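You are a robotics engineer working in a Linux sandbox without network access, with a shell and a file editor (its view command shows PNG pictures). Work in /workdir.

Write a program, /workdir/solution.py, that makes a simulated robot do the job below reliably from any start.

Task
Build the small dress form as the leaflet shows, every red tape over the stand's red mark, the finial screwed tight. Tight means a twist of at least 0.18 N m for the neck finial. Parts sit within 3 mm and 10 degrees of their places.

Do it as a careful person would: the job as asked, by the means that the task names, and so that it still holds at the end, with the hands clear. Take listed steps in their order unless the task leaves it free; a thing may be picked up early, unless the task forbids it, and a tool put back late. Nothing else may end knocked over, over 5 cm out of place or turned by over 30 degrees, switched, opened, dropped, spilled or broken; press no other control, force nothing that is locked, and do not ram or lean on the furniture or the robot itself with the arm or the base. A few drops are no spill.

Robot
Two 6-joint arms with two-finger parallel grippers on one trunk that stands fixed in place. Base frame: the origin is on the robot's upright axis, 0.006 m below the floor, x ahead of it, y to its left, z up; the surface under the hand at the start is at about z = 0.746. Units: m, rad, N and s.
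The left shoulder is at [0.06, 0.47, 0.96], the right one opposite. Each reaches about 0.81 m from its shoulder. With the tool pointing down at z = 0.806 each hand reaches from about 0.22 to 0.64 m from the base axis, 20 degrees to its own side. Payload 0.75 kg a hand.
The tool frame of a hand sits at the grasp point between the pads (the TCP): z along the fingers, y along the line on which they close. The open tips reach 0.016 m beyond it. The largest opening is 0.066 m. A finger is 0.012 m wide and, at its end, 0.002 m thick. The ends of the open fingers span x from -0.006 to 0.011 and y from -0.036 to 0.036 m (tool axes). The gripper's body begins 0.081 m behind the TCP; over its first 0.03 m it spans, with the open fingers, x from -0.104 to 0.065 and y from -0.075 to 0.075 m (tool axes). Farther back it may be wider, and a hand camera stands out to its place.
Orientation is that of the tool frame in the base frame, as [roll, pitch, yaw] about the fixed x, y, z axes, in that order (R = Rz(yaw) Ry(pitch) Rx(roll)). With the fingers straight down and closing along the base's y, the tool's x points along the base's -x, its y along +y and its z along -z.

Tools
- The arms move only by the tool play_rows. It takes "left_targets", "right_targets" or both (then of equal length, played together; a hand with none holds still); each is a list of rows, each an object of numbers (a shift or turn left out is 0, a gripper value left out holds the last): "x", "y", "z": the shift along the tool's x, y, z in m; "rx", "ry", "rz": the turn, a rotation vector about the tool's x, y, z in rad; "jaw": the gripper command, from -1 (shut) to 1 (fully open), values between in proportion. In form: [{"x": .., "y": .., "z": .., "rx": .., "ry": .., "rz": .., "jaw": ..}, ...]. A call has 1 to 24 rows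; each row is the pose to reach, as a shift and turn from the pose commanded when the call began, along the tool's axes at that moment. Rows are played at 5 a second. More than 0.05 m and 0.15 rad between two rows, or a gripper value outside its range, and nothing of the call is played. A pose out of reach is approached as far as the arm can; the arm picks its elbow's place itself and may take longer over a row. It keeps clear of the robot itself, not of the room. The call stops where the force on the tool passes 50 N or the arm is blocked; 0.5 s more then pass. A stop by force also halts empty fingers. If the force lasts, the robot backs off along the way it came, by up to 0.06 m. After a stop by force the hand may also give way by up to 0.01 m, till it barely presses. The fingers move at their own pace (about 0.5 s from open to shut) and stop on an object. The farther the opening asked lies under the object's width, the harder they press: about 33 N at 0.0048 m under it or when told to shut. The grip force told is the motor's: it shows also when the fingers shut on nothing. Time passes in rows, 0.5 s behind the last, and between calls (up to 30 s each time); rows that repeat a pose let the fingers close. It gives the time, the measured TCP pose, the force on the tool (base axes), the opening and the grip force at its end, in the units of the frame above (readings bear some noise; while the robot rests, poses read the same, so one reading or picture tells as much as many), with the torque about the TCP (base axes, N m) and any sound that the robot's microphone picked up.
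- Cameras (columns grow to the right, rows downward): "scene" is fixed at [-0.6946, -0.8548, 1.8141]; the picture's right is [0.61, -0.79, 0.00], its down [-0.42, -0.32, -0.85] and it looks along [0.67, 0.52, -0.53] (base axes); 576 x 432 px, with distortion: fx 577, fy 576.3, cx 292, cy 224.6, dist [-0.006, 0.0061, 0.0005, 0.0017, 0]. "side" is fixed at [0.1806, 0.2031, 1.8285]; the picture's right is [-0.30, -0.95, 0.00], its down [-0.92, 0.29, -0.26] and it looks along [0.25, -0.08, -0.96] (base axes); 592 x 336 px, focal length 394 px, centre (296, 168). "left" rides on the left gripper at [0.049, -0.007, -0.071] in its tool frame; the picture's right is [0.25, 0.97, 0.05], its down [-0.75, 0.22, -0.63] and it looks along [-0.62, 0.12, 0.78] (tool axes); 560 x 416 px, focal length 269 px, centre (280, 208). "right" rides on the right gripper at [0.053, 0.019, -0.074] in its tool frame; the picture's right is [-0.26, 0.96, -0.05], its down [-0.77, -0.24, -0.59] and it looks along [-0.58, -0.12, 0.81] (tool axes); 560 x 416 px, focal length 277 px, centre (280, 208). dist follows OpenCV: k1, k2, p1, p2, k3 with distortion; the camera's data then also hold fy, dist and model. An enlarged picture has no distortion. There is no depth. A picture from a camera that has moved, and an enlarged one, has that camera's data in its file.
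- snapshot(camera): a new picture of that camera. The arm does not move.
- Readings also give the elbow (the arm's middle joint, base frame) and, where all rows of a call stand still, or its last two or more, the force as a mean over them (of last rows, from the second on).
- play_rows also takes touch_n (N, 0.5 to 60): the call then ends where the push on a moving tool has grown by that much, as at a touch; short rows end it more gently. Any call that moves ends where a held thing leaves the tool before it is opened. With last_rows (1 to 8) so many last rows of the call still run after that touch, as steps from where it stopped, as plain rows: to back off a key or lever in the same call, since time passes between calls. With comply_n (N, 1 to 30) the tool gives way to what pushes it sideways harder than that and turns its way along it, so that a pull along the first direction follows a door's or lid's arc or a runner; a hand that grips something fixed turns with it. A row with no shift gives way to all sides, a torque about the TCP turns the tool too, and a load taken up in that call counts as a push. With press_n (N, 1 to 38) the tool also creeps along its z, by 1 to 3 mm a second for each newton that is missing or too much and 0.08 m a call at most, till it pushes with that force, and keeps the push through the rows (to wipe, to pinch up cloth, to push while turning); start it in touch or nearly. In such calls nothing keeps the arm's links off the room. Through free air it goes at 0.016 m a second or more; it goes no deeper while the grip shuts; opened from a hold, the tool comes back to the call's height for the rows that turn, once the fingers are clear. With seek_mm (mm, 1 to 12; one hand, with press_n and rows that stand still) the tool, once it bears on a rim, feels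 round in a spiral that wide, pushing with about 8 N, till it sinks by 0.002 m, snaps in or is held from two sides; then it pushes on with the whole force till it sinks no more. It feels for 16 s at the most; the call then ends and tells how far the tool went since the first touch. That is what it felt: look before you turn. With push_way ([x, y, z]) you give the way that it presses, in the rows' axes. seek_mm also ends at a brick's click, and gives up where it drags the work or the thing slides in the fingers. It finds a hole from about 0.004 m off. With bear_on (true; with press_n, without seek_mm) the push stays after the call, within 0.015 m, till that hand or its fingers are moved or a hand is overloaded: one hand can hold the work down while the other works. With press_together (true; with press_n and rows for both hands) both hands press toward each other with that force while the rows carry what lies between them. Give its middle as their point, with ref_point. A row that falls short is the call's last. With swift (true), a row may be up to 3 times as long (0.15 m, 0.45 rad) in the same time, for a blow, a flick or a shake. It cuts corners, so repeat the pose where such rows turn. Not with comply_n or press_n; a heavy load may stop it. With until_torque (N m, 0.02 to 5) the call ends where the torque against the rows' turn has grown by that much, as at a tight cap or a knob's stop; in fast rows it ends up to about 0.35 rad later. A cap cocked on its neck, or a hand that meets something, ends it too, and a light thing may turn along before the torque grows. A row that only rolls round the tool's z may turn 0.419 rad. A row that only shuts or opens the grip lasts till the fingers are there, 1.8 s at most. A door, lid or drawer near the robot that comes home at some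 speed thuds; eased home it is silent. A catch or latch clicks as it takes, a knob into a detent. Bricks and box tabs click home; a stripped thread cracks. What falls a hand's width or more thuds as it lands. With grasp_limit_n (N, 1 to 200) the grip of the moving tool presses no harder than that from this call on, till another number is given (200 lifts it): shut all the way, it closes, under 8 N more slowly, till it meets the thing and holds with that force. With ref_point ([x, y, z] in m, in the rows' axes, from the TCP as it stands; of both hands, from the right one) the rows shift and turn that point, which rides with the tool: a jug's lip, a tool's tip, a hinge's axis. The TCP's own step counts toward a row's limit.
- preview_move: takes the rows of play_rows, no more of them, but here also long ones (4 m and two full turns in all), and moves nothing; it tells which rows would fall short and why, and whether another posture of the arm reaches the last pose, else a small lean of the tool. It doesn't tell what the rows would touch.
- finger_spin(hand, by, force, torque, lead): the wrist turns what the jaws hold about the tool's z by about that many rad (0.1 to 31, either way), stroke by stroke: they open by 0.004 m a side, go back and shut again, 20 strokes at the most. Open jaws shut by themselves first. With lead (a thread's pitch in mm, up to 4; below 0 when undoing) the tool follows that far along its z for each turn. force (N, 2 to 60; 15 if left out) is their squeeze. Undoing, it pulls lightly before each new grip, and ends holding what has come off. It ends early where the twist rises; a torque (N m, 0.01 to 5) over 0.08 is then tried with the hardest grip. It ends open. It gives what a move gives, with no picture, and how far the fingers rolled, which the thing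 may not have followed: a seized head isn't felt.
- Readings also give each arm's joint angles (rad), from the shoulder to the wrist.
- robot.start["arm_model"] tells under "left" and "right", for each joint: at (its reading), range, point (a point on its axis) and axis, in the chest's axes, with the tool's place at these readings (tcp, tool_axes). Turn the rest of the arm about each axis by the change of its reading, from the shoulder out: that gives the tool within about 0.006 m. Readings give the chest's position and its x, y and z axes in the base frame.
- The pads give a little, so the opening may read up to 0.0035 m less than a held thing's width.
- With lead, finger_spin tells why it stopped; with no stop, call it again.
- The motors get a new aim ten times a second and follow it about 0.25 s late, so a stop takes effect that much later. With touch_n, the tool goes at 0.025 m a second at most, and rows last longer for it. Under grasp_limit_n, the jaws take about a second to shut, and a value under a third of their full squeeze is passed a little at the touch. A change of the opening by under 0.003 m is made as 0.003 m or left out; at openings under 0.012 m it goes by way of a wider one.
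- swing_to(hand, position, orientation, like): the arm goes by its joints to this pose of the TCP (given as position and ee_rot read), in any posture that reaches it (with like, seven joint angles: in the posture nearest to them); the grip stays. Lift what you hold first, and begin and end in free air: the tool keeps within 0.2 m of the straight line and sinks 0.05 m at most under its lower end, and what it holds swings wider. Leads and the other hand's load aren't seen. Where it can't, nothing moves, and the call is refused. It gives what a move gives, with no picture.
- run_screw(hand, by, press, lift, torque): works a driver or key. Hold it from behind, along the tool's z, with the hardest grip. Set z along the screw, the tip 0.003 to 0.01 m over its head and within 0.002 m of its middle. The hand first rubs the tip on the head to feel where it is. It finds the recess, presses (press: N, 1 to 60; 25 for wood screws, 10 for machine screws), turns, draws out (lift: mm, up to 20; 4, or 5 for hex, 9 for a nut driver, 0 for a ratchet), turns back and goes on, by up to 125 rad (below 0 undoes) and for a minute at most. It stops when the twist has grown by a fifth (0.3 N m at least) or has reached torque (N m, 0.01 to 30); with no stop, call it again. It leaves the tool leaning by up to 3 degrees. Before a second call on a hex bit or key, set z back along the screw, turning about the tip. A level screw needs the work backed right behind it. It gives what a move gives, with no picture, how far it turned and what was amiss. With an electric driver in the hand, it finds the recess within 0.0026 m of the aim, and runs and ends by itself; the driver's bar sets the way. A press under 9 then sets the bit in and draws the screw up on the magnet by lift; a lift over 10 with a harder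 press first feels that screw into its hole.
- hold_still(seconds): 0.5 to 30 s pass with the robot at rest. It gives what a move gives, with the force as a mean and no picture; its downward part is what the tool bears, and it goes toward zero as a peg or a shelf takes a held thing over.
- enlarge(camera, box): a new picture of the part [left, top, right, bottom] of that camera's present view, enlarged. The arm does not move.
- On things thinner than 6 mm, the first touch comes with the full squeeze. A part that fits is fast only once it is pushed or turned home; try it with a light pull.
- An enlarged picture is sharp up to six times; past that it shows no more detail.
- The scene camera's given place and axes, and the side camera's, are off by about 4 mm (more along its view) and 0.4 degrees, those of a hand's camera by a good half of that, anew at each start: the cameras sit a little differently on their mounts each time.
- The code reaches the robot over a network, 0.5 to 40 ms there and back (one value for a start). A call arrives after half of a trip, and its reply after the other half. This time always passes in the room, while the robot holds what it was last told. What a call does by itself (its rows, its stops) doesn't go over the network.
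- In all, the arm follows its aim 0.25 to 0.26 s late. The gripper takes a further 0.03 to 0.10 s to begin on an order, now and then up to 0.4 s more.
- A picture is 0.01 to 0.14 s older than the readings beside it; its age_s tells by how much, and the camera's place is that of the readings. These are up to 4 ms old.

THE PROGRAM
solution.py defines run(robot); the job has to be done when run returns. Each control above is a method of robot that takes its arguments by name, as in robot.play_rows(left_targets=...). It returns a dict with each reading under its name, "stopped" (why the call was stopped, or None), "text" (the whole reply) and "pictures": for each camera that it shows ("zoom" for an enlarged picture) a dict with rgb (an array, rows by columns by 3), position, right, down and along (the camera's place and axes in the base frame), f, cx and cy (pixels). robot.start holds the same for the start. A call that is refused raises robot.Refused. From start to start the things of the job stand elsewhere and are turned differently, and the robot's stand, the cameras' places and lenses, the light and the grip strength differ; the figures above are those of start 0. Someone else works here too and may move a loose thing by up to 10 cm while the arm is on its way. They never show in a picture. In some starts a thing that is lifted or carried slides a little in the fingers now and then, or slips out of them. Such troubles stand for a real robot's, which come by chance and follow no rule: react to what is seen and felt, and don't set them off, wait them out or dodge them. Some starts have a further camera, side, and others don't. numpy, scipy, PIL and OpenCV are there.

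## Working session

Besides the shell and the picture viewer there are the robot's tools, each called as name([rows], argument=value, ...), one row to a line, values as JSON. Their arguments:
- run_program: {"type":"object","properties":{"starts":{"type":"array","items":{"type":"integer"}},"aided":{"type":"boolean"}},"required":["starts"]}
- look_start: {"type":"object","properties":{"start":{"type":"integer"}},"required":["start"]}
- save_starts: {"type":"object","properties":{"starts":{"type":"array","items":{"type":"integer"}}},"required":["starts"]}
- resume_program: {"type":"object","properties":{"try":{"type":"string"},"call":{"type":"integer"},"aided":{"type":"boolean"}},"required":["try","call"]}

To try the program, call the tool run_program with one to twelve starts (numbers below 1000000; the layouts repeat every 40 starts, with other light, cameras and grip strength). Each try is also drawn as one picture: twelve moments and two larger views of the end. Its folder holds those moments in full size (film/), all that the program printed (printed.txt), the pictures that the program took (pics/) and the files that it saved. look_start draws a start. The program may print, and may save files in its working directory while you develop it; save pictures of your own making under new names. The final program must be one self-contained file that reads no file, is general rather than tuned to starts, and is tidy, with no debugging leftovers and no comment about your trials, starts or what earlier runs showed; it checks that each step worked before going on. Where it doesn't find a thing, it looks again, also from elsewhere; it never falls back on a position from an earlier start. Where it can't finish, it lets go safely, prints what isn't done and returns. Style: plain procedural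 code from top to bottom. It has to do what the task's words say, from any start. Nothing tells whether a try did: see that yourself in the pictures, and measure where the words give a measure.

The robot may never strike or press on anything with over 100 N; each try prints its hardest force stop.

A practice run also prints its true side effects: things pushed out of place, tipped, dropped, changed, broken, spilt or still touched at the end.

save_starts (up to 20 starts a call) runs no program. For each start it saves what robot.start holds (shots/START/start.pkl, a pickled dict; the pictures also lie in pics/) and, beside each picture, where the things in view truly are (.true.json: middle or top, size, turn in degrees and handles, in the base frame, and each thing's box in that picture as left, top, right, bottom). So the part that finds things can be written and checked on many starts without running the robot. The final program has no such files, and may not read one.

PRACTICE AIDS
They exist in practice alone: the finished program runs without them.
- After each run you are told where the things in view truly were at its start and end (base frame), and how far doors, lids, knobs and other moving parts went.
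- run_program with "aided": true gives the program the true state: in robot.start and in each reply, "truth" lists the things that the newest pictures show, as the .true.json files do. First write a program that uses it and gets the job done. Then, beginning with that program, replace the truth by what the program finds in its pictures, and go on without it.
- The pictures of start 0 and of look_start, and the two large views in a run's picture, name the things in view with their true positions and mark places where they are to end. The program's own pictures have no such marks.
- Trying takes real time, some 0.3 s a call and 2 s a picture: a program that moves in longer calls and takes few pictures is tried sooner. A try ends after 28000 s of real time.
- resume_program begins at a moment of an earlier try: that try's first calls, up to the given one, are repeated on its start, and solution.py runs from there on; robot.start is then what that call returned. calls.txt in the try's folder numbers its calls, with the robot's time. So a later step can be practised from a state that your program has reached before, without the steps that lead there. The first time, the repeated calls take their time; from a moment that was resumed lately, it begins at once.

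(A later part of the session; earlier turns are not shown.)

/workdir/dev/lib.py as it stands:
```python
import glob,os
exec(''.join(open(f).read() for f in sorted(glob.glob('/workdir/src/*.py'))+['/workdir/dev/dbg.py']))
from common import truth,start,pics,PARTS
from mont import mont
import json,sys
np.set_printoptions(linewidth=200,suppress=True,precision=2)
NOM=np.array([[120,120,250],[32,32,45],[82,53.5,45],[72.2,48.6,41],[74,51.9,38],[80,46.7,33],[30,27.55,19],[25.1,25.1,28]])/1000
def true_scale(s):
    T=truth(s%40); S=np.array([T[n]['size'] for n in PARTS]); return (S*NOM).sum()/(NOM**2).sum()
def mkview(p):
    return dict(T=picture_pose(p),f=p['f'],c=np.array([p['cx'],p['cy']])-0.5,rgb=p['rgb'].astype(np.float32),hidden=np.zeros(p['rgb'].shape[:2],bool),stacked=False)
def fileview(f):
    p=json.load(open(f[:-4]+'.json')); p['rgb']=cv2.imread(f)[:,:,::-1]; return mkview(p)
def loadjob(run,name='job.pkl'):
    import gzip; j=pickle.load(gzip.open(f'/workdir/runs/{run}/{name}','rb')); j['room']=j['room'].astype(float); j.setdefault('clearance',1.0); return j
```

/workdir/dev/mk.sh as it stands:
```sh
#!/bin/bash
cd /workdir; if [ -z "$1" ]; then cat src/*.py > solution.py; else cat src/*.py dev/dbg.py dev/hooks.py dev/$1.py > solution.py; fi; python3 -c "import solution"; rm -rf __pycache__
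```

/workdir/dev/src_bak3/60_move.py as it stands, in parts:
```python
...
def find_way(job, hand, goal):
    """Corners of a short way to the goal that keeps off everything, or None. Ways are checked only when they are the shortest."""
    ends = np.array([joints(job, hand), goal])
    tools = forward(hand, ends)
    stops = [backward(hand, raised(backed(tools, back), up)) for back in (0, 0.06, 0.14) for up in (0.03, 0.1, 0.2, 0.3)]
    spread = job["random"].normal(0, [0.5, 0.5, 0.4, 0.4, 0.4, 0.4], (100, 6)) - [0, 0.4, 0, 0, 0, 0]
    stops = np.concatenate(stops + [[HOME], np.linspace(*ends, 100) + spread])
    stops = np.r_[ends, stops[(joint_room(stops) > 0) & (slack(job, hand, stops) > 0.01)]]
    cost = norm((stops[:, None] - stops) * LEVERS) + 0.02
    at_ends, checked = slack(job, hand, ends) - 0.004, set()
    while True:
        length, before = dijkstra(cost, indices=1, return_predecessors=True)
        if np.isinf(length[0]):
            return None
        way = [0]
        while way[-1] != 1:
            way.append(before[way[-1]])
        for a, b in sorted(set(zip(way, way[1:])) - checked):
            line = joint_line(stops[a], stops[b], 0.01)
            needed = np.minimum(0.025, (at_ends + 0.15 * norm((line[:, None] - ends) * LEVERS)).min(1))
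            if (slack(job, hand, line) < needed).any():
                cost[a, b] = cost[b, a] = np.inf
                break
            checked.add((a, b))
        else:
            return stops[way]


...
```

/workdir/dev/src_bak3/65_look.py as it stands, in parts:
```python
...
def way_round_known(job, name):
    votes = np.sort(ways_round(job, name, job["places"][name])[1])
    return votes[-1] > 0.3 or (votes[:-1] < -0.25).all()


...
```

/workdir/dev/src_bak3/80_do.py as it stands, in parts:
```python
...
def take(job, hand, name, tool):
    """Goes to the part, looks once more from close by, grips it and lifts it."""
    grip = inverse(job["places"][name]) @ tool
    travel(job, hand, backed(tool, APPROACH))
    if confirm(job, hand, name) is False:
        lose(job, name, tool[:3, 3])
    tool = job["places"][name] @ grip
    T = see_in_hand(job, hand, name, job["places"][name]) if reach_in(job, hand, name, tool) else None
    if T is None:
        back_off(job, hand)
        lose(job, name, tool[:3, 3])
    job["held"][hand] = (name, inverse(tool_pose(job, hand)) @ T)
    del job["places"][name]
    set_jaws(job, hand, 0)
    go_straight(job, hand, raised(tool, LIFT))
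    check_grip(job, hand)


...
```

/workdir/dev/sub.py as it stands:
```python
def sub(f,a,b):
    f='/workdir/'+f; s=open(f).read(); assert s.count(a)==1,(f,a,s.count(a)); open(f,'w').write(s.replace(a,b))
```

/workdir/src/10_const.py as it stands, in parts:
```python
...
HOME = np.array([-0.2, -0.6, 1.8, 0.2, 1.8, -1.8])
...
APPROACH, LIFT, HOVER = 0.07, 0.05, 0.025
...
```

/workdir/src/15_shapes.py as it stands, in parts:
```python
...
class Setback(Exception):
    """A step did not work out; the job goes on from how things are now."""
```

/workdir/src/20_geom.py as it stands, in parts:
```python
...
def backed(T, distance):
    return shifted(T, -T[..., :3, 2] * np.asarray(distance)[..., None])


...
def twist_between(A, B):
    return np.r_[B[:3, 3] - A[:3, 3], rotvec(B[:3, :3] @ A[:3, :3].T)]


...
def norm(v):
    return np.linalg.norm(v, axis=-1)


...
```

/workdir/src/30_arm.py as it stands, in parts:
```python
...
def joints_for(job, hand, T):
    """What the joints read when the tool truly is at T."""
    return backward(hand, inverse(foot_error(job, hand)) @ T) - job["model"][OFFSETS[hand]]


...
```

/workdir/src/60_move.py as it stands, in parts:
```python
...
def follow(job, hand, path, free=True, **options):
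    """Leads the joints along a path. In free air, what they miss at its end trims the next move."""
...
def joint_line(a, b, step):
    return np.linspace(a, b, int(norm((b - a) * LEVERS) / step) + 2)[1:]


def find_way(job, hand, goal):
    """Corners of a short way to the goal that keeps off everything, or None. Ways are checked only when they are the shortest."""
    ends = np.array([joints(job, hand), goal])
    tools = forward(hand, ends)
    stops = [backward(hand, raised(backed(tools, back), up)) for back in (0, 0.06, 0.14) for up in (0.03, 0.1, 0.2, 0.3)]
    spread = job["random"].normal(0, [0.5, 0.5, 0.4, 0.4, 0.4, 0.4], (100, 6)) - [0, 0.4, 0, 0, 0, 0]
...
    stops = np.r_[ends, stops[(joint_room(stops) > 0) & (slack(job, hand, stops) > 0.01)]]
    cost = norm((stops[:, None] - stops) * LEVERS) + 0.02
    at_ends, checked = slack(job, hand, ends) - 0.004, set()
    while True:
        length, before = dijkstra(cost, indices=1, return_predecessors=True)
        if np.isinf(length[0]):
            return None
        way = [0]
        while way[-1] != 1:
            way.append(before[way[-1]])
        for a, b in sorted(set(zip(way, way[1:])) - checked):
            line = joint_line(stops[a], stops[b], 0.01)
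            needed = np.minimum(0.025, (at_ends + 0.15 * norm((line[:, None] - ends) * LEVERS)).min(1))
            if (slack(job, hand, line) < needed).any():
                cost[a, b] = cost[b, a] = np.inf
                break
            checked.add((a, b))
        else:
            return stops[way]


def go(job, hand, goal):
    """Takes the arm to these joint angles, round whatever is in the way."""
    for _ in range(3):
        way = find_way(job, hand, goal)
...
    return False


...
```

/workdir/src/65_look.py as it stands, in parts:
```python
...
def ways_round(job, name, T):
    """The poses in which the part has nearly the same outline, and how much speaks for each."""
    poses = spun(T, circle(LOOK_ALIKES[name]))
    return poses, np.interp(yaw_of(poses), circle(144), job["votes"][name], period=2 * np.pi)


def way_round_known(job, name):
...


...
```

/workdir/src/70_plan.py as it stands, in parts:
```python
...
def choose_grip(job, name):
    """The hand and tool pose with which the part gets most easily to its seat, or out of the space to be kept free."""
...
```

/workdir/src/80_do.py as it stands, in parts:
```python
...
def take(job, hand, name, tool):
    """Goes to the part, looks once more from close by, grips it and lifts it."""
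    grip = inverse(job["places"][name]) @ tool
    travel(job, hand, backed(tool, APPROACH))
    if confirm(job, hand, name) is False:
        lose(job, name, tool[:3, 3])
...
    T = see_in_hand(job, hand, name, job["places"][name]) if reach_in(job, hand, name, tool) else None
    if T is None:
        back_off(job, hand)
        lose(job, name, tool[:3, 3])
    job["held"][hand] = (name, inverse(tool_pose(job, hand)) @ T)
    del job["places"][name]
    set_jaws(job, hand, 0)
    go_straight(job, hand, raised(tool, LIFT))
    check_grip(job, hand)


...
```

```bash
cd /workdir/dev && python3 - <<'E'
from sub import sub
sub('src/65_look.py','''    votes = np.sort(ways_round(job, name, job["places"][name])[1])
    return votes[-1] > 0.3 or (votes[:-1] < -0.25).all()
''','''    votes = ways_round(job, name, job["places"][name])[1]
    return votes[0] > 0.3 or (votes[1:] < -0.25).all()
''')
sub('src/80_do.py','''    tool = job["places"][name] @ grip
''','''    tool, planned = job["places"][name] @ grip, tool
    if norm(twist_between(planned, tool) * [1, 1, 1, 0.04, 0.04, 0.04]) > 0.012 or not way_round_known(job, name):
        raise Setback(f"the {name} has been moved")
''')
sub('src/60_move.py','''    stops = np.concatenate(stops + [[HOME], np.linspace(*ends, 100) + spread])
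''','''    rolled = [np.c_[pair[:, :5], ends[::-1, 5]] for pair in stops[2::2]]
    stops = np.concatenate(stops + rolled + [[HOME], np.linspace(*ends, 100) + spread])
''')
sub('src/60_move.py','''    way = find_way(job, hand, goal)
    return way is not None and follow(job, hand, np.concatenate([joint_line(a, b, 0.024) for a, b in zip(way, way[1:])]))
''','''    for _ in range(3):
        way = find_way(job, hand, goal)
        if way is not None:
            return follow(job, hand, np.concatenate([joint_line(a, b, 0.024) for a, b in zip(way, way[1:])]))
    return False
''')
E
python3 - <<'E'
from lib import *
job=loadjob('031_start25','job442.pkl'); h,T=choose_grip(job,'neck'); g=joints_for(job,h,backed(T,APPROACH)); t=time.time()
print([find_way(job,h,g) is not None for _ in range(12)],time.time()-t)
E
cd ..; dev/mk.sh t10
```

```text
[True, True, True, True, False, True, False, False, True, True, False, False] 16.571823596954346
```

run_program(starts=[33,34,35,36,37,38,39,40,43,45,25,30], aided=true)

```text
start 33: the program ran to its end; ended at 553 s after 334 calls; force stops 0; side effects: none; picture: runs/035_start33/film.png
truly, at the start (base frame, m): dress form stand middle [0.429, 0.14, 0.875], turned 137.0 degrees; turned column middle [0.503, 0.431, 0.765], turned 12.0 degrees; hip block middle [0.508, 0.318, 0.765], turned -105.0 degrees; waist block middle [0.502, -0.034, 0.763], turned 163.0 degrees; bust block middle [0.572, 0.474, 0.761], turned 16.0 degrees; shoulder block middle [0.326, -0.041, 0.759], turned -145.0 degrees; neck block middle [0.326, -0.165, 0.751], turned 178.0 degrees; neck finial middle [0.552, -0.174, 0.756], turned -13.0 degrees; dress form leaflet middle [0.718, 0.266, 0.864], turned -101.0 degrees
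truly, at the end (base frame, m): dress form stand middle [0.384, 0.13, 0.875], turned 148.0 degrees; turned column middle [0.384, 0.129, 0.786], turned -103.0 degrees; hip block middle [0.541, 0.434, 0.765], turned 141.0 degrees; waist block middle [0.502, -0.034, 0.763], turned 163.0 degrees; bust block middle [0.58, 0.487, 0.761], turned 0.0 degrees; shoulder block middle [0.326, -0.041, 0.759], turned -145.0 degrees; neck block middle [0.326, -0.165, 0.751], turned 178.0 degrees; neck finial middle [0.552, -0.174, 0.756], turned -13.0 degrees; needle box middle [0.351, -0.495, 0.771], turned -101.0 degrees; floss box middle [0.245, -0.481, 0.75], turned -14.0 degrees; pink mailer left inner wall middle [0.326, -0.582, 0.742], turned to 0.0 degrees (shut 90.0, open 0.0)
truly, parts that move: pink mailer left inner wall turns from 90 (shut) to 0 (open) degrees: 0 at the start, 0 to 0 on the way, 0 at the end; pink mailer left wall top turns from 90 (shut) to 0 (open) degrees: 0 at the start, 0 to 0 on the way, 0 at the end; pink mailer left front ear turns from 90 (shut) to 0 (open) degrees: -0 at the start, -0 to -0 on the way, -0 at the end; pink mailer left outer wall turns from 90 (shut) to 0 (open) degrees: -0 at the start, -0 to -0 on the way, -0 at the end
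setback: the hip is not where it should be
Not done: the hip cannot be found. Still to be fitted: hip, waist, bust, shoulder, neck, finial.

start 34: the program ran to its end; ended at 1163 s after 787 calls; force stops 0; side effects: none; picture: runs/035_start34/film.png
truly, at the start (base frame, m): dress form stand middle [0.546, -0.153, 0.849], turned -113.0 degrees; turned column middle [0.577, 0.124, 0.753], turned 4.0 degrees; hip block middle [0.37, -0.061, 0.753], turned 150.0 degrees; waist block middle [0.417, 0.387, 0.751], turned -55.0 degrees; bust block middle [0.476, 0.046, 0.749], turned 89.0 degrees; shoulder block middle [0.357, 0.266, 0.747], turned 135.0 degrees; neck block middle [0.408, 0.02, 0.74], turned -6.0 degrees; neck finial middle [0.564, 0.069, 0.745], turned -10.0 degrees; grey thread cone middle [0.607, -0.336, 0.791], turned -59.0 degrees
truly, at the end (base frame, m): dress form stand middle [0.476, -0.135, 0.849], turned -123.0 degrees; turned column middle [0.476, -0.135, 0.771], turned -54.0 degrees; hip block middle [0.478, -0.136, 0.813], turned -123.0 degrees; waist block middle [0.477, -0.136, 0.854], turned -124.0 degrees; bust block middle [0.474, -0.133, 0.891], turned -125.0 degrees; shoulder block middle [0.476, -0.135, 0.924], turned -124.0 degrees; neck block middle [0.476, -0.135, 0.948], turned -125.0 degrees; neck finial middle [0.476, -0.135, 0.97], turned 25.0 degrees
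truly, parts that move: pink mailer left inner wall turns from 90 (shut) to 0 (open) degrees: 0 at the start, 0 to 0 on the way, 0 at the end; pink mailer left wall top turns from 90 (shut) to 0 (open) degrees: 0 at the start, 0 to 0 on the way, 0 at the end; pink mailer left outer wall turns from 90 (shut) to 0 (open) degrees: -0 at the start, -0 to -0 on the way, -0 at the end
setback: the bust is not where it should be
The dress form is built and its finial is tight.

start 35: the program ran to its end; ended at 665 s after 472 calls; force stops 0; side effects: none; picture: runs/035_start35/film.png
truly, at the start (base frame, m): dress form stand middle [0.408, -0.015, 0.861], turned -173.0 degrees; turned column middle [0.374, -0.169, 0.762], turned -146.0 degrees; hip block middle [0.428, -0.245, 0.762], turned -107.0 degrees; waist block middle [0.527, 0.221, 0.76], turned 43.0 degrees; bust block middle [0.402, 0.34, 0.759], turned 63.0 degrees; shoulder block middle [0.564, 0.055, 0.756], turned -36.0 degrees; neck block middle [0.5, -0.287, 0.749], turned 146.0 degrees; neck finial middle [0.541, 0.369, 0.754], turned 135.0 degrees; black thread cone middle [0.635, -0.309, 0.805], turned -177.0 degrees; floss box middle [0.422, -0.527, 0.749], turned -51.0 degrees; grey thread cone middle [0.628, -0.468, 0.805], turned -67.0 degrees
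truly, at the end (base frame, m): dress form stand middle [0.375, -0.045, 0.861], turned -173.0 degrees; turned column middle [0.375, -0.044, 0.781], turned -25.0 degrees; hip block middle [0.375, -0.046, 0.825], turned -173.0 degrees; waist block middle [0.375, -0.046, 0.867], turned -173.0 degrees; bust block middle [0.383, 0.177, 0.765], turned -54.0 degrees; shoulder block middle [0.564, 0.055, 0.756], turned -36.0 degrees; neck block middle [0.5, -0.287, 0.749], turned 146.0 degrees; neck finial middle [0.541, 0.369, 0.754], turned 135.0 degrees; floss box middle [0.422, -0.527, 0.749], turned -51.0 degrees
truly, parts that move: pink mailer left inner wall turns from 90 (shut) to 0 (open) degrees: 0 at the start, 0 to 0 on the way, 0 at the end; pink mailer left wall top turns from 90 (shut) to 0 (open) degrees: 0 at the start, 0 to 0 on the way, 0 at the end; pink mailer left outer wall turns from 90 (shut) to 0 (open) degrees: -0 at the start, -0 to -0 on the way, -0 at the end
setback: the bust is not where it should be
Not done: the bust cannot be found. Still to be fitted: bust, shoulder, neck, finial.

start 36: the program ran to its end; ended at 939 s after 716 calls; force stops 0; side effects: none; picture: runs/035_start36/film.png
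truly, at the start (base frame, m): dress form stand middle [0.369, 0.17, 0.865], turned 179.0 degrees; turned column middle [0.481, 0.032, 0.768], turned -107.0 degrees; hip block middle [0.238, 0.412, 0.768], turned -105.0 degrees; waist block middle [0.383, 0.319, 0.766], turned -107.0 degrees; bust block middle [0.501, -0.045, 0.765], turned 113.0 degrees; shoulder block middle [0.553, 0.123, 0.762], turned 4.0 degrees; neck block middle [0.269, 0.011, 0.756], turned 176.0 degrees; neck finial middle [0.267, 0.176, 0.76], turned -133.0 degrees; dress form leaflet middle [0.634, 0.424, 0.881], turned -82.0 degrees; grey thread cone middle [0.668, 0.037, 0.807], turned 157.0 degrees
truly, at the end (base frame, m): dress form stand middle [0.387, 0.167, 0.865], turned 156.0 degrees; turned column middle [0.387, 0.168, 0.787], turned -90.0 degrees; hip block middle [0.386, 0.165, 0.829], turned 154.0 degrees; waist block middle [0.386, 0.166, 0.87], turned 155.0 degrees; bust block middle [0.388, 0.17, 0.907], turned 154.0 degrees; shoulder block middle [0.387, 0.168, 0.94], turned 154.0 degrees; neck block middle [0.386, 0.167, 0.965], turned 153.0 degrees; neck finial middle [0.387, 0.167, 0.987], turned 99.0 degrees; floss box middle [0.368, -0.498, 0.756], turned 8.0 degrees
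truly, parts that move: pink mailer left inner wall turns from 90 (shut) to 0 (open) degrees: 0 at the start, 0 to 0 on the way, 0 at the end; pink mailer left wall top turns from 90 (shut) to 0 (open) degrees: 0 at the start, 0 to 0 on the way, 0 at the end; pink mailer left outer wall turns from 90 (shut) to 0 (open) degrees: -0 at the start, -0 to -0 on the way, -0 at the end; pink mailer left back ear turns from 90 (shut) to 0 (open) degrees: 0 at the start, 0 to 0 on the way, 0 at the end; pink mailer left front ear turns from 90 (shut) to 0 (open) degrees: -0 at the start, -0 to -0 on the way, -0 at the end
Not done: the finial is not screwed down tight. Still to be fitted: finial.

start 37: the program ran to its end; ended at 1144 s after 807 calls; force stops 0; side effects: none; picture: runs/035_start37/film.png
truly, at the start (base frame, m): dress form stand middle [0.564, 0.005, 0.874], turned 43.0 degrees; turned column middle [0.449, 0.106, 0.771], turned 20.0 degrees; hip block middle [0.477, 0.27, 0.771], turned 44.0 degrees; waist block middle [0.442, 0.391, 0.769], turned -61.0 degrees; bust block middle [0.526, -0.169, 0.768], turned -173.0 degrees; shoulder block middle [0.308, -0.314, 0.765], turned -142.0 degrees; neck block middle [0.388, 0.094, 0.758], turned -84.0 degrees; neck finial middle [0.45, -0.245, 0.763], turned 140.0 degrees
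truly, at the end (base frame, m): dress form stand middle [0.415, -0.08, 0.874], turned 18.0 degrees; turned column middle [0.416, -0.081, 0.791], turned -62.0 degrees; hip block middle [0.415, -0.078, 0.836], turned 18.0 degrees; waist block middle [0.415, -0.079, 0.879], turned 18.0 degrees; bust block middle [0.416, -0.083, 0.919], turned 17.0 degrees; shoulder block middle [0.416, -0.08, 0.954], turned 17.0 degrees; neck block middle [0.415, -0.08, 0.98], turned 16.0 degrees; neck finial middle [0.415, -0.08, 1.004], turned -77.0 degrees; floss box middle [0.272, -0.553, 0.758], turned 11.0 degrees
truly, parts that move: pink mailer left inner wall turns from 90 (shut) to 0 (open) degrees: 0 at the start, 0 to 0 on the way, 0 at the end; pink mailer left wall top turns from 90 (shut) to 0 (open) degrees: 0 at the start, 0 to 0 on the way, 0 at the end; pink mailer left outer wall turns from 90 (shut) to 0 (open) degrees: -0 at the start, -0 to -0 on the way, -0 at the end; pink mailer left front ear turns from 90 (shut) to 0 (open) degrees: -0 at the start, -0 to -0 on the way, -0 at the end; pink mailer left back ear turns from 90 (shut) to 0 (open) degrees: 0 at the start, 0 to 0 on the way, 0 at the end
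setback: the right hand finds no free way
setback: the right hand finds no free way
setback: the right hand finds no free way
setback: the right hand finds no free way
setback: the right hand finds no free way
The dress form is built and its finial is tight.

start 38: the program ran to its end; ended at 911 s after 609 calls; force stops 0; side effects: none; picture: runs/035_start38/film.png
truly, at the start (base frame, m): dress form stand middle [0.385, 0.071, 0.874], turned -122.0 degrees; turned column middle [0.425, -0.133, 0.769], turned -52.0 degrees; hip block middle [0.528, 0.045, 0.769], turned 131.0 degrees; waist block middle [0.447, 0.237, 0.767], turned -75.0 degrees; bust block middle [0.313, -0.257, 0.766], turned 47.0 degrees; shoulder block middle [0.345, 0.409, 0.763], turned -171.0 degrees; neck block middle [0.546, -0.084, 0.756], turned -104.0 degrees; neck finial middle [0.245, 0.338, 0.761], turned -166.0 degrees; floss box middle [0.347, -0.548, 0.756], turned 56.0 degrees; dress form leaflet middle [0.65, 0.364, 0.87], turned -83.0 degrees; pencil cup middle [0.685, -0.071, 0.794], turned 163.0 degrees
truly, at the end (base frame, m): dress form stand middle [0.387, 0.07, 0.874], turned -123.0 degrees; turned column middle [0.387, 0.07, 0.79], turned 34.0 degrees; hip block middle [0.389, 0.068, 0.836], turned -125.0 degrees; waist block middle [0.388, 0.069, 0.88], turned -124.0 degrees; bust block middle [0.384, 0.071, 0.92], turned -123.0 degrees; shoulder block middle [0.386, 0.07, 0.956], turned -125.0 degrees; neck block middle [0.387, 0.07, 0.983], turned -125.0 degrees; neck finial middle [0.387, 0.07, 1.006], turned -76.0 degrees; floss box middle [0.347, -0.548, 0.756], turned 56.0 degrees
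The dress form is built and its finial is tight.

start 39: the program ran to its end; ended at 1043 s after 694 calls; force stops 0; side effects: none; picture: runs/035_start39/film.png
truly, at the start (base frame, m): dress form stand middle [0.484, -0.044, 0.866], turned -171.0 degrees; turned column middle [0.512, -0.178, 0.758], turned 133.0 degrees; hip block middle [0.581, -0.26, 0.758], turned -101.0 degrees; waist block middle [0.511, -0.356, 0.755], turned 167.0 degrees; bust block middle [0.366, 0.23, 0.754], turned 62.0 degrees; shoulder block middle [0.392, 0.115, 0.751], turned 175.0 degrees; neck block middle [0.399, -0.288, 0.744], turned -26.0 degrees; neck finial middle [0.338, 0.355, 0.748], turned 83.0 degrees; dress form leaflet middle [0.663, 0.228, 0.868], turned -85.0 degrees; pencil cup middle [0.728, -0.155, 0.781], turned 150.0 degrees
truly, at the end (base frame, m): dress form stand middle [0.429, -0.106, 0.866], turned -171.0 degrees; turned column middle [0.429, -0.105, 0.779], turned 71.0 degrees; hip block middle [0.429, -0.108, 0.827], turned -170.0 degrees; waist block middle [0.429, -0.106, 0.872], turned -171.0 degrees; bust block middle [0.429, -0.102, 0.914], turned -172.0 degrees; shoulder block middle [0.429, -0.105, 0.952], turned -171.0 degrees; neck block middle [0.429, -0.106, 0.98], turned -172.0 degrees; neck finial middle [0.429, -0.106, 1.005], turned -95.0 degrees; floss box middle [0.327, -0.619, 0.757], turned 44.0 degrees
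truly, parts that move: pink mailer left inner wall turns from 90 (shut) to 0 (open) degrees: 0 at the start, 0 to 0 on the way, 0 at the end; pink mailer left wall top turns from 90 (shut) to 0 (open) degrees: 0 at the start, 0 to 0 on the way, 0 at the end
setback: the neck is not where it should be
The dress form is built and its finial is tight.

start 40: the program ran to its end; ended at 814 s after 522 calls; force stops 0; side effects: none; picture: runs/035_start40/film.png
truly, at the start (base frame, m): dress form stand middle [0.528, 0.025, 0.877], turned -12.0 degrees; turned column middle [0.539, 0.197, 0.77], turned -75.0 degrees; hip block middle [0.353, 0.114, 0.77], turned 43.0 degrees; waist block middle [0.371, 0.335, 0.767], turned 128.0 degrees; bust block middle [0.568, -0.229, 0.766], turned 53.0 degrees; shoulder block middle [0.555, -0.09, 0.763], turned 11.0 degrees; neck block middle [0.397, 0.026, 0.756], turned -155.0 degrees; neck finial middle [0.361, -0.105, 0.761], turned 103.0 degrees
truly, at the end (base frame, m): dress form stand middle [0.44, 0.112, 0.877], turned -11.0 degrees; turned column middle [0.441, 0.112, 0.79], turned 2.0 degrees; hip block middle [0.441, 0.114, 0.838], turned -11.0 degrees; waist block middle [0.441, 0.113, 0.883], turned -11.0 degrees; bust block middle [0.44, 0.109, 0.924], turned -11.0 degrees; shoulder block middle [0.441, 0.112, 0.961], turned -11.0 degrees; neck block middle [0.44, 0.112, 0.988], turned -11.0 degrees; neck finial middle [0.361, -0.105, 0.761], turned 103.0 degrees; floss box middle [0.351, -0.484, 0.755], turned -30.0 degrees
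truly, parts that move: pink mailer left inner wall turns from 90 (shut) to 0 (open) degrees: 0 at the start, 0 to 0 on the way, 0 at the end; pink mailer left wall top turns from 90 (shut) to 0 (open) degrees: 0 at the start, 0 to 0 on the way, 0 at the end; pink mailer left outer wall turns from 90 (shut) to 0 (open) degrees: -0 at the start, -0 to -0 on the way, -0 at the end; pink mailer left back ear turns from 90 (shut) to 0 (open) degrees: 0 at the start, 0 to 0 on the way, 0 at the end
setback: the finial cannot be brought to the rod
setback: the finial cannot be brought to the rod
setback: the finial cannot be brought to the rod
setback: the finial cannot be brought to the rod
setback: the finial cannot be brought to the rod
setback: the finial cannot be brought to the rod
setback: the finial cannot be brought to the rod
setback: the finial cannot be brought to the rod
setback: the finial cannot be brought to the rod
setback: the finial cannot be brought to the rod
Not done: the finial cannot be brought to the rod. Still to be fitted: finial.

start 43: the program ran to its end; ended at 1003 s after 674 calls; force stops 0; side effects: none; picture: runs/035_start43/film.png
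truly, at the start (base frame, m): dress form stand middle [0.278, 0.078, 0.86], turned 74.0 degrees; turned column middle [0.309, 0.298, 0.755], turned 16.0 degrees; hip block middle [0.24, 0.326, 0.755], turned 41.0 degrees; waist block middle [0.321, 0.445, 0.753], turned 75.0 degrees; bust block middle [0.271, -0.266, 0.751], turned 158.0 degrees; shoulder block middle [0.52, -0.03, 0.748], turned -147.0 degrees; neck block middle [0.377, 0.016, 0.741], turned 131.0 degrees; neck finial middle [0.35, 0.252, 0.746], turned -107.0 degrees; dress form leaflet middle [0.553, 0.361, 0.858], turned -83.0 degrees; black thread cone middle [0.675, -0.131, 0.788], turned -171.0 degrees
truly, at the end (base frame, m): dress form stand middle [0.279, 0.079, 0.86], turned 74.0 degrees; turned column middle [0.279, 0.078, 0.775], turned 104.0 degrees; hip block middle [0.277, 0.079, 0.821], turned 74.0 degrees; waist block middle [0.278, 0.079, 0.866], turned 74.0 degrees; bust block middle [0.282, 0.078, 0.906], turned 73.0 degrees; shoulder block middle [0.28, 0.079, 0.943], turned 73.0 degrees; neck block middle [0.279, 0.079, 0.969], turned 72.0 degrees; neck finial middle [0.279, 0.079, 0.994], turned 148.0 degrees; floss box middle [0.307, -0.534, 0.741], turned 19.0 degrees
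truly, parts that move: pink mailer left inner wall turns from 90 (shut) to 0 (open) degrees: 0 at the start, 0 to 0 on the way, 0 at the end; pink mailer left wall top turns from 90 (shut) to 0 (open) degrees: 0 at the start, 0 to 0 on the way, 0 at the end; pink mailer left outer wall turns from 90 (shut) to 0 (open) degrees: -0 at the start, -0 to -0 on the way, -0 at the end; pink mailer left front ear turns from 90 (shut) to 0 (open) degrees: -0 at the start, -0 to -0 on the way, -0 at the end; pink mailer left back ear turns from 90 (shut) to 0 (open) degrees: 0 at the start, 0 to 0 on the way, 0 at the end
The dress form is built and its finial is tight.

start 45: the program ran to its end; ended at 897 s after 620 calls; force stops 0; side effects: none; picture: runs/035_start45/film.png
truly, at the start (base frame, m): dress form stand middle [0.422, 0.007, 0.868], turned 3.0 degrees; turned column middle [0.45, -0.19, 0.765], turned -160.0 degrees; hip block middle [0.286, -0.204, 0.765], turned 23.0 degrees; waist block middle [0.459, 0.318, 0.763], turned 62.0 degrees; bust block middle [0.372, 0.223, 0.761], turned 98.0 degrees; shoulder block middle [0.424, -0.324, 0.759], turned 151.0 degrees; neck block middle [0.517, -0.101, 0.752], turned 92.0 degrees; neck finial middle [0.289, -0.035, 0.756], turned -116.0 degrees; dress form leaflet middle [0.617, 0.282, 0.879], turned -85.0 degrees; grey thread cone middle [0.676, -0.111, 0.803], turned -57.0 degrees
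truly, at the end (base frame, m): dress form stand middle [0.351, 0.047, 0.868], turned 1.0 degrees; turned column middle [0.351, 0.047, 0.785], turned -47.0 degrees; hip block middle [0.352, 0.049, 0.83], turned 0.0 degrees; waist block middle [0.352, 0.047, 0.874], turned -1.0 degrees; bust block middle [0.352, 0.043, 0.913], turned 0.0 degrees; shoulder block middle [0.352, 0.046, 0.949], turned 0.0 degrees; neck block middle [0.352, 0.046, 0.975], turned -1.0 degrees; neck finial middle [0.351, 0.047, 0.999], turned -174.0 degrees; floss box middle [0.367, -0.547, 0.751], turned -37.0 degrees
truly, parts that move: pink mailer left inner wall turns from 90 (shut) to 0 (open) degrees: 0 at the start, 0 to 0 on the way, 0 at the end; pink mailer left wall top turns from 90 (shut) to 0 (open) degrees: 0 at the start, 0 to 0 on the way, 0 at the end; pink mailer left outer wall turns from 90 (shut) to 0 (open) degrees: -0 at the start, -0 to -0 on the way, -0 at the end; pink mailer left back ear turns from 90 (shut) to 0 (open) degrees: 0 at the start, 0 to 0 on the way, 0 at the end; pink mailer left lid wing turns from 90 (shut) to 0 (open) degrees: 0 at the start, 0 to 0 on the way, 0 at the end
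The dress form is built and its finial is tight.

start 25: the program ran to its end; ended at 828 s after 476 calls; force stops 0; side effects: none; picture: runs/035_start25/film.png
truly, at the start (base frame, m): dress form stand middle [0.399, 0.137, 0.855], turned 119.0 degrees; turned column middle [0.256, -0.12, 0.756], turned 93.0 degrees; hip block middle [0.552, -0.219, 0.756], turned -105.0 degrees; waist block middle [0.285, 0.421, 0.755], turned -101.0 degrees; bust block middle [0.367, -0.047, 0.753], turned -142.0 degrees; shoulder block middle [0.424, 0.305, 0.751], turned -148.0 degrees; neck block middle [0.571, 0.063, 0.744], turned 140.0 degrees; neck finial middle [0.306, 0.224, 0.748], turned 152.0 degrees; dress form leaflet middle [0.588, 0.386, 0.862], turned -82.0 degrees
truly, at the end (base frame, m): dress form stand middle [0.436, 0.149, 0.855], turned 118.0 degrees; turned column middle [0.436, 0.148, 0.776], turned -150.0 degrees; hip block middle [0.434, 0.148, 0.819], turned 119.0 degrees; waist block middle [0.435, 0.148, 0.861], turned 118.0 degrees; bust block middle [0.439, 0.15, 0.899], turned 118.0 degrees; shoulder block middle [0.437, 0.149, 0.933], turned 118.0 degrees; neck block middle [0.571, 0.063, 0.744], turned 140.0 degrees; neck finial middle [0.306, 0.224, 0.748], turned 152.0 degrees; floss box middle [0.31, -0.521, 0.743], turned 138.0 degrees; needle box middle [0.474, -0.469, 0.769], turned 93.0 degrees
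truly, parts that move: pink mailer left inner wall turns from 90 (shut) to 0 (open) degrees: 0 at the start, 0 to 0 on the way, 0 at the end; pink mailer left wall top turns from 90 (shut) to 0 (open) degrees: 0 at the start, 0 to 0 on the way, 0 at the end; pink mailer left outer wall turns from 90 (shut) to 0 (open) degrees: -0 at the start, -0 to -0 on the way, -0 at the end; pink mailer left back ear turns from 90 (shut) to 0 (open) degrees: 0 at the start, 0 to 0 on the way, 0 at the end; pink mailer left lid wing turns from 90 (shut) to 0 (open) degrees: 0 at the start, 0 to 0 on the way, 0 at the end
setback: the neck cannot be brought to the rod
setback: the neck cannot be brought to the rod
setback: the neck cannot be brought to the rod
setback: the neck cannot be brought to the rod
setback: the neck cannot be brought to the rod
setback: the neck cannot be brought to the rod
setback: the neck cannot be brought to the rod
setback: the neck cannot be brought to the rod
setback: the neck cannot be brought to the rod
setback: the neck cannot be brought to the rod
Not done: the neck cannot be brought to the rod. Still to be fitted: neck, finial.

start 30: the program ran to its end; ended at 996 s after 690 calls; force stops 0; side effects: none; picture: runs/035_start30/film.png
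truly, at the start (base frame, m): dress form stand middle [0.498, 0.019, 0.864], turned -93.0 degrees; turned column middle [0.482, -0.226, 0.766], turned -94.0 degrees; hip block middle [0.306, 0.193, 0.766], turned -88.0 degrees; waist block middle [0.362, -0.265, 0.764], turned 100.0 degrees; bust block middle [0.396, 0.196, 0.762], turned -46.0 degrees; shoulder block middle [0.463, -0.303, 0.76], turned 110.0 degrees; neck block middle [0.432, -0.168, 0.753], turned -179.0 degrees; neck finial middle [0.302, -0.065, 0.758], turned 26.0 degrees; dress form leaflet middle [0.654, 0.272, 0.872], turned -81.0 degrees; grey thread cone middle [0.681, -0.087, 0.808], turned -118.0 degrees; pencil cup middle [0.662, -0.225, 0.792], turned -12.0 degrees; black thread cone middle [0.601, -0.37, 0.808], turned -168.0 degrees
truly, at the end (base frame, m): dress form stand middle [0.427, 0.094, 0.864], turned -94.0 degrees; turned column middle [0.427, 0.094, 0.785], turned 10.0 degrees; hip block middle [0.429, 0.094, 0.828], turned -95.0 degrees; waist block middle [0.428, 0.094, 0.869], turned -95.0 degrees; bust block middle [0.424, 0.094, 0.907], turned -95.0 degrees; shoulder block middle [0.427, 0.094, 0.942], turned -95.0 degrees; neck block middle [0.427, 0.094, 0.967], turned -96.0 degrees; neck finial middle [0.427, 0.094, 0.989], turned -103.0 degrees; floss box middle [0.414, -0.562, 0.754], turned -25.0 degrees
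truly, parts that move: pink mailer left inner wall turns from 90 (shut) to 0 (open) degrees: 0 at the start, 0 to 0 on the way, 0 at the end
The dress form is built and its finial is tight.
```

```bash
cd /workdir; ls; wc -l src/*.py; ls runs | tail -15; cat dev/sumr.sh
```

```text
dev
pics
runs
shots
solution.py
src
start0
    7 src/00_head.py
   58 src/10_const.py
   42 src/15_shapes.py
   93 src/20_geom.py
   83 src/30_arm.py
  257 src/40_edges.py
   77 src/45_table.py
   53 src/50_calib.py
  129 src/55_map.py
  143 src/60_move.py
  249 src/65_look.py
  225 src/70_plan.py
  304 src/80_do.py
   80 src/88_job.py
 1800 total
032_start25
033_start28
034_start28
035_start25
035_start30
035_start33
035_start34
035_start35
035_start36
035_start37
035_start38
035_start39
035_start40
035_start43
035_start45
#!/bin/bash
# usage: sumr.sh RUNNUMBER
cd /workdir/runs; for d in $(ls -d $1_start* | sort -t t -k3 -n); do echo "== $d $(grep -c . $d/calls.txt) calls: $(grep -E 'SETBACK|Traceback' $d/log.txt | sed 's/ *SETBACK //; s/ is not where it should be/?/; s/ the / /' | tr '\n' ';' | cut -c1-400) | $(tail -1 $d/printed.txt | cut -c1-100)"; done
```

```bash
cd /workdir; cat src/00_head.py src/10_const.py src/15_shapes.py src/88_job.py
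```

```text
"""Builds the small dress form: column, hip, waist, bust, shoulder and neck go on the stand's rod, then the finial."""
import cv2
import numpy as np
from scipy import ndimage
from scipy.sparse.csgraph import dijkstra
from scipy.spatial.transform import Rotation


UP = np.array([0.0, 0.0, 1.0])

# The arms: shoulder places, link lengths and joint ranges.
HANDS = ("left", "right")
OTHER = {"left": "right", "right": "left"}
SIDE = {"left": 1, "right": -1}
SHOULDER = {hand: np.array([0.06, 0.47 * SIDE[hand], 0.96]) for hand in HANDS}
UPPER_ARM, UPPER_ARM_SLANT = np.hypot(0.3, 0.05955), np.arctan2(0.05955, 0.3)
FOREARM, HAND_LENGTH = 0.3, 0.1997
JOINT_LOW = np.array([-3.054, -1.815, 0.035, -3.054, -1.8326, -3.054])
JOINT_HIGH = np.array([3.054, 1.2217, 3.107, 3.054, 2.199, 3.054])
HOME = np.array([-0.2, -0.6, 1.8, 0.2, 1.8, -1.8])
LEVERS = np.array([0.45, 0.45, 0.35, 0.22, 0.22, 0.18])
# A joint's aim has to lead it by SAG, and by FRICTION more in the way it is to move; the second rows count per m of reach.
SAG = np.array([[0, -0.002, -0.006, 0, 0, 0], [0, -0.059, 0, 0, 0, 0]])
FRICTION = np.array([[0.0015, 0.008, 0.0045, 0.0008, 0.0025, 0.0015], [0, 0.027, 0, 0, 0, 0]])
FULL_OPENING, PAD_MIDDLE = 0.066, 0.0025

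# The gripper in its tool frame, in mm. A finger is given by sections (z, x from, x to, y from, y to) outward of its pad.
FINGER_SECTIONS = [(17, -4, 11, 0, 3), (-35, -19, 25, 1, 24), (-44, -22, 31, 2, 28), (-53, -20, 26, 2, 28), (-72, -14, 22, 3, 28)]
FINGER = np.array([[(x, y, s[0]) for x in s[1:3] for y in s[3:]] for s in FINGER_SECTIONS]) / 1000

# Balls (x, y, z, radius) that cover a finger, and the rest of the hand.
FINGER_BALLS = np.array([(-2, 1, 14, 2), (9, 1, 14, 2), (-3, 5, 1, 6), (10, 5, 1, 6), (-5, 8, -14, 9), (12, 8, -14, 9), (-7, 12, -30, 12),
                         (13, 12, -30, 12), (-9, 15, -45, 14), (18, 15, -45, 14), (4, 17, -63, 17)]) / 1000
HAND_BALLS = np.array([(4, y, -90, 22) for y in (-61, -37, -12, 12, 37, 61)] + [(55, y, -79, 13) for y in (-15, 0, 15)]
                      + [(x, y, z, 20) for x, z in ((-93, -109), (-73, -118)) for y in (-10, 10)]
                      + [(35, 0, -85, 9), (-48, 0, -120, 14), (-8, 0, -117, 32), (0, 0, -158, 33), (0, 0, -200, 38)]) / 1000
LINK_RADIUS = 0.04
DECK_FRONT, DECK_TOP = 0.175, 0.835

# What is calibrated, in one vector: each arm's joint offsets, camera mount and foot, the table's height, the parts' scale.
OFFSETS = {"left": slice(0, 6), "right": slice(18, 24)}
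MOUNT = {"left": slice(6, 12), "right": slice(24, 30)}
FOOT = {"left": slice(12, 18), "right": slice(30, 36)}
TABLE, SCALE = 36, 37
PRIOR = np.r_[np.zeros(36), 0.746, 1.0]
PRIOR_SPREAD = np.r_[np.tile(np.repeat([0.008, 0.045, 0.003, 0.005, 0.005, 0.004], 3), 2), 0.02, 0.06]

# The map of the room: cells of this size, from this corner on.
CELL = 0.008
MAP_CORNER, MAP_CELLS = np.array([-0.1, -0.9]), (145, 225, 64)
TALLEST_THING = 0.29

# Where the left hand looks from at first (x, y, heading, dip); the right one mirrors it.
SURVEY = [(0.22, 0.40, 0, 95), (0.33, 0.30, 0, 75), (0.33, 0.36, -90, 85), (0.36, 0.17, -150, 100), (0.34, 0.10, -30, 80),
          (0.38, 0.15, 80, 100)]
SURVEY_HEIGHT = 1.10

# The straight way in to a grip, the lift after it, and the height over the rod's tip at which a part arrives.
APPROACH, LIFT, HOVER = 0.07, 0.05, 0.025
NEW_GRIP = 1.0
# The shifts by which a part feels for the rod's tip, in turn.
PECKS = np.array([(radius * np.cos(a), radius * np.sin(a), 0) for radius, count in ((0, 1), (0.0022, 5), (0.0045, 9))
                  for a in np.arange(count) * 4 * np.pi / count])
# The hand's turn in one stroke on the finial, and the twist beyond that of free running at which it is left.
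STROKE, TIGHT = 3.0, 0.245

# The parts' shapes in mm, at scale 1. A row is (z, radius), or (z, half length, depth in front, depth behind).
# A part's x runs along its length; its red tape or mark is on the side of -y.
SHAPES = {
    "stand": dict(rows=[(0, 60), (6.9, 60), (8, 59.5), (16, 18), (20, 17.5), (20.1, 4), (235.5, 4), (240.5, 2.5), (240.6, 2.9),
                  (249, 2.9), (250, 2)], square=(5, 6, 7), samples=260, diamond=(58.4, 29.8, 8.1, 44.1, 10, 13.7, 16)),
    "column": dict(rows=[(0, 15.9), (10, 15.9), (15, 10.9), (30, 11), (35, 15.9), (45, 16)], bore=6.2),
    "hip": dict(rows=[(0, 40, 24, 27.9), (7.5, 40.8, 24.4, 28.8), (15, 41, 24.5, 28.9), (22.5, 40.9, 24.5, 29),
                (30, 39.9, 24.3, 28.2), (37.5, 38.1, 23.8, 26.9), (45, 36.1, 23.3, 25.3)], power=2.3, hole=4.4, band=19.9),
    "waist": dict(rows=[(0, 36.1, 23.3, 25.4), (5.9, 33.6, 22.4, 23.4), (11.7, 30.8, 21.4, 21.1), (17.6, 28.4, 20.3, 19.3),
                  (23.4, 27.6, 20.1, 18.6), (29.3, 27.9, 20.3, 18.7), (35.1, 28.6, 20.8, 18.9), (41, 29.9, 22.1, 19.5)],
                  power=2.3, hole=4.4, band=23),
    "bust": dict(rows=[(0, 29.9, 22.1, 19.5), (5.4, 31.4, 24.9, 20.3), (10.9, 32.9, 26.5, 21.1), (16.3, 34.3, 29, 21.8),
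                 (21.7, 35, 28.8, 22.4), (27.1, 35.3, 27.4, 22.8), (32.6, 35.8, 25.5, 22.9), (38, 37.1, 23.9, 23)], power=2.3,
                 hole=4.4, band=17.8),
    "shoulder": dict(rows=[(0, 37, 23.9, 22.9), (6, 39, 21.9, 22.3), (12, 40, 20.2, 21.5), (16, 39.7, 19.1, 20.7),
                     (19, 39, 18.3, 19.9), (22, 37.9, 17.6, 19), (25, 34, 16.7, 17.8), (29, 24.8, 15.3, 16),
                     (33, 14.9, 13.7, 13.8)], power=2.3, hole=4.4),
    "neck": dict(rows=[(0, 15, 13.7, 13.8), (3, 13.7, 13.3, 13.3), (7, 13, 12.9, 12.9), (13, 12.6, 12.6, 12.5),
                 (19, 12.5, 12.5, 12.5)], power=2.3, hole=4.4, band=3.9),
    "finial": dict(rows=[(0, 12.4), (15, 12.4), (16, 11.9), (19, 4.8), (23.9, 7), (28, 3)]),
}
ORDER = ("column", "hip", "waist", "bust", "shoulder", "neck", "finial")
THINGS = ("stand",) + ORDER
ROUND = ("column", "finial")
SEAT = dict(zip(ORDER, 0.02 + np.cumsum([0] + [SHAPES[name]["rows"][-1][0] / 1000 for name in ORDER])))
GRIP_HEIGHT = dict(column=0.0225, hip=0.024, waist=0.026, bust=0.022, shoulder=0.016, neck=0.012, finial=0.01)
GRIP_DIPS = np.radians([28, 34, 45, 60, 75, 90, 110, 125, 139])
GRIP_SKEWS = np.radians([0, -9, 9, -18, 18, -27, 27, -36, 36, -48, 48, -60, 60, 90])
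# In how many ways round a thing has nearly the same outline, and how many turns of 15 degrees a search has to try.
LOOK_ALIKES = dict(stand=48, column=1, hip=2, waist=2, bust=2, shoulder=2, neck=4, finial=1)
SEARCH_TURNS = dict(stand=1, column=1, hip=24, waist=24, bust=24, shoulder=24, neck=6, finial=1)
OUTLINE, RIM, HOLE, BAND, TAPE, DIAMOND = range(6)
BAND_PROUD, TAPE_PROUD = 0.0002, 0.0006
LOOSE_FIT = (0.02, 0.02, 0.02, 0.06, 0.06, 0.3)
CLOSE_FIT = (0.004, 0.004, 0.004, 0.1, 0.1, 0.1)
STILL_FIT = (0.0005, 0.0005, 0.0005, 0.005, 0.005, 0.003)


class Setback(Exception):
    """A step did not work out; the job goes on from how things are now."""



# ---------------------------------------------------------------- the job

def new_job(robot):
    """All that is known of the robot and the work; the steps keep it up to date."""
    start = robot.start
    return dict(
        robot=robot, readings=start, random=np.random.default_rng(0), lens={hand: start["pictures"][hand] for hand in HANDS},
        mount={hand: inverse(read_pose(start, hand)) @ picture_pose(start["pictures"][hand]) for hand in HANDS},
        aim={hand: read_pose(start, hand) for hand in HANDS}, trim=dict.fromkeys(HANDS, np.zeros(6)),
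        way=dict.fromkeys(HANDS, np.zeros(6)), held=dict.fromkeys(HANDS),
        model=PRIOR.copy(), calibrated=False, sightings=[], views=[], viewpoints=[], tint={},
        room=np.ones(MAP_CELLS) * (CELL * np.arange(MAP_CELLS[2]) - TALLEST_THING), kept_free=[], clearance=1.0,
        places={}, lost={}, moves=dict.fromkeys(THINGS, 0), votes={}, measured=None, mounted=[], setbacks=0, slides=0)


def next_step(job):
    """Does the one step that the state of things calls for."""
    name = ORDER[len(job["mounted"])]
    hand = next((hand for hand in HANDS if job["held"][hand]), None)
    unsure = [thing for thing in job["places"] if not way_round_known(job, thing)]
    if job["lost"]:
        return find(job, next(iter(job["lost"])))
    if unsure:
        return make_sure_of(job, unsure[0])
    for other in set(job["places"]) - {"stand"}:
        if not can_take(dict(job, places={}), other, job["places"][other]):
            no_room(job, f"the {other} cannot be reached")
    must_slide = len(job["mounted"]) < 2 and job["slides"] < 6 and not stand_is_handy(job)
    if hand is None:
        job["slides"] += must_slide
        return slide_stand(job) if must_slide else pick_up(job, name)
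    if must_slide or job["held"][hand][0] != name or np.isinf(rod_effort(job, hand, name, inverse(job["held"][hand][1])[None]).min()):
        return set_down(job, hand)
    return screw_on(job, hand) if name == "finial" else thread_on(job, hand)


def build(job):
    """Goes on step by step till all parts are on, beginning anew from how things are after each setback."""
    for _ in range(150):
        count = len(job["mounted"])
        if count == len(ORDER):
            return
        try:
            for hand in HANDS:
                if not job["held"][hand] and opening(job, hand) < FULL_OPENING - 0.005:
                    set_jaws(job, hand, FULL_OPENING)
            next_step(job)
            job["setbacks"] *= len(job["mounted"]) == count
        except Setback as setback:
            job["setbacks"], job["kept_free"] = job["setbacks"] + 1, []
            if job["setbacks"] > 9:
                raise
    raise RuntimeError("the work gets no further")


def clear_hands(job):
    """Sets down whatever is held, and folds both arms away."""
    for hand in sorted(HANDS, key=lambda hand: -norm(joints(job, hand) - HOME)):
        if job["held"][hand]:
            set_down(job, hand)
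        park(job, hand)


def run(robot):
    job = new_job(robot)
    try:
        for hand in HANDS:
            rise(job, hand)
        clear_hands(job)
        survey(job)
        build(job)
        print("The dress form is built and its finial is tight.")
    except (Setback, RuntimeError, robot.Refused) as trouble:
        print(f"Not done: {trouble}. Still to be fitted: {', '.join(ORDER[len(job['mounted']):] or ORDER[-1:])}.")
    try:
        clear_hands(job)
    except (Setback, robot.Refused) as trouble:
        print(f"The hands are not clear: {trouble}.")
```

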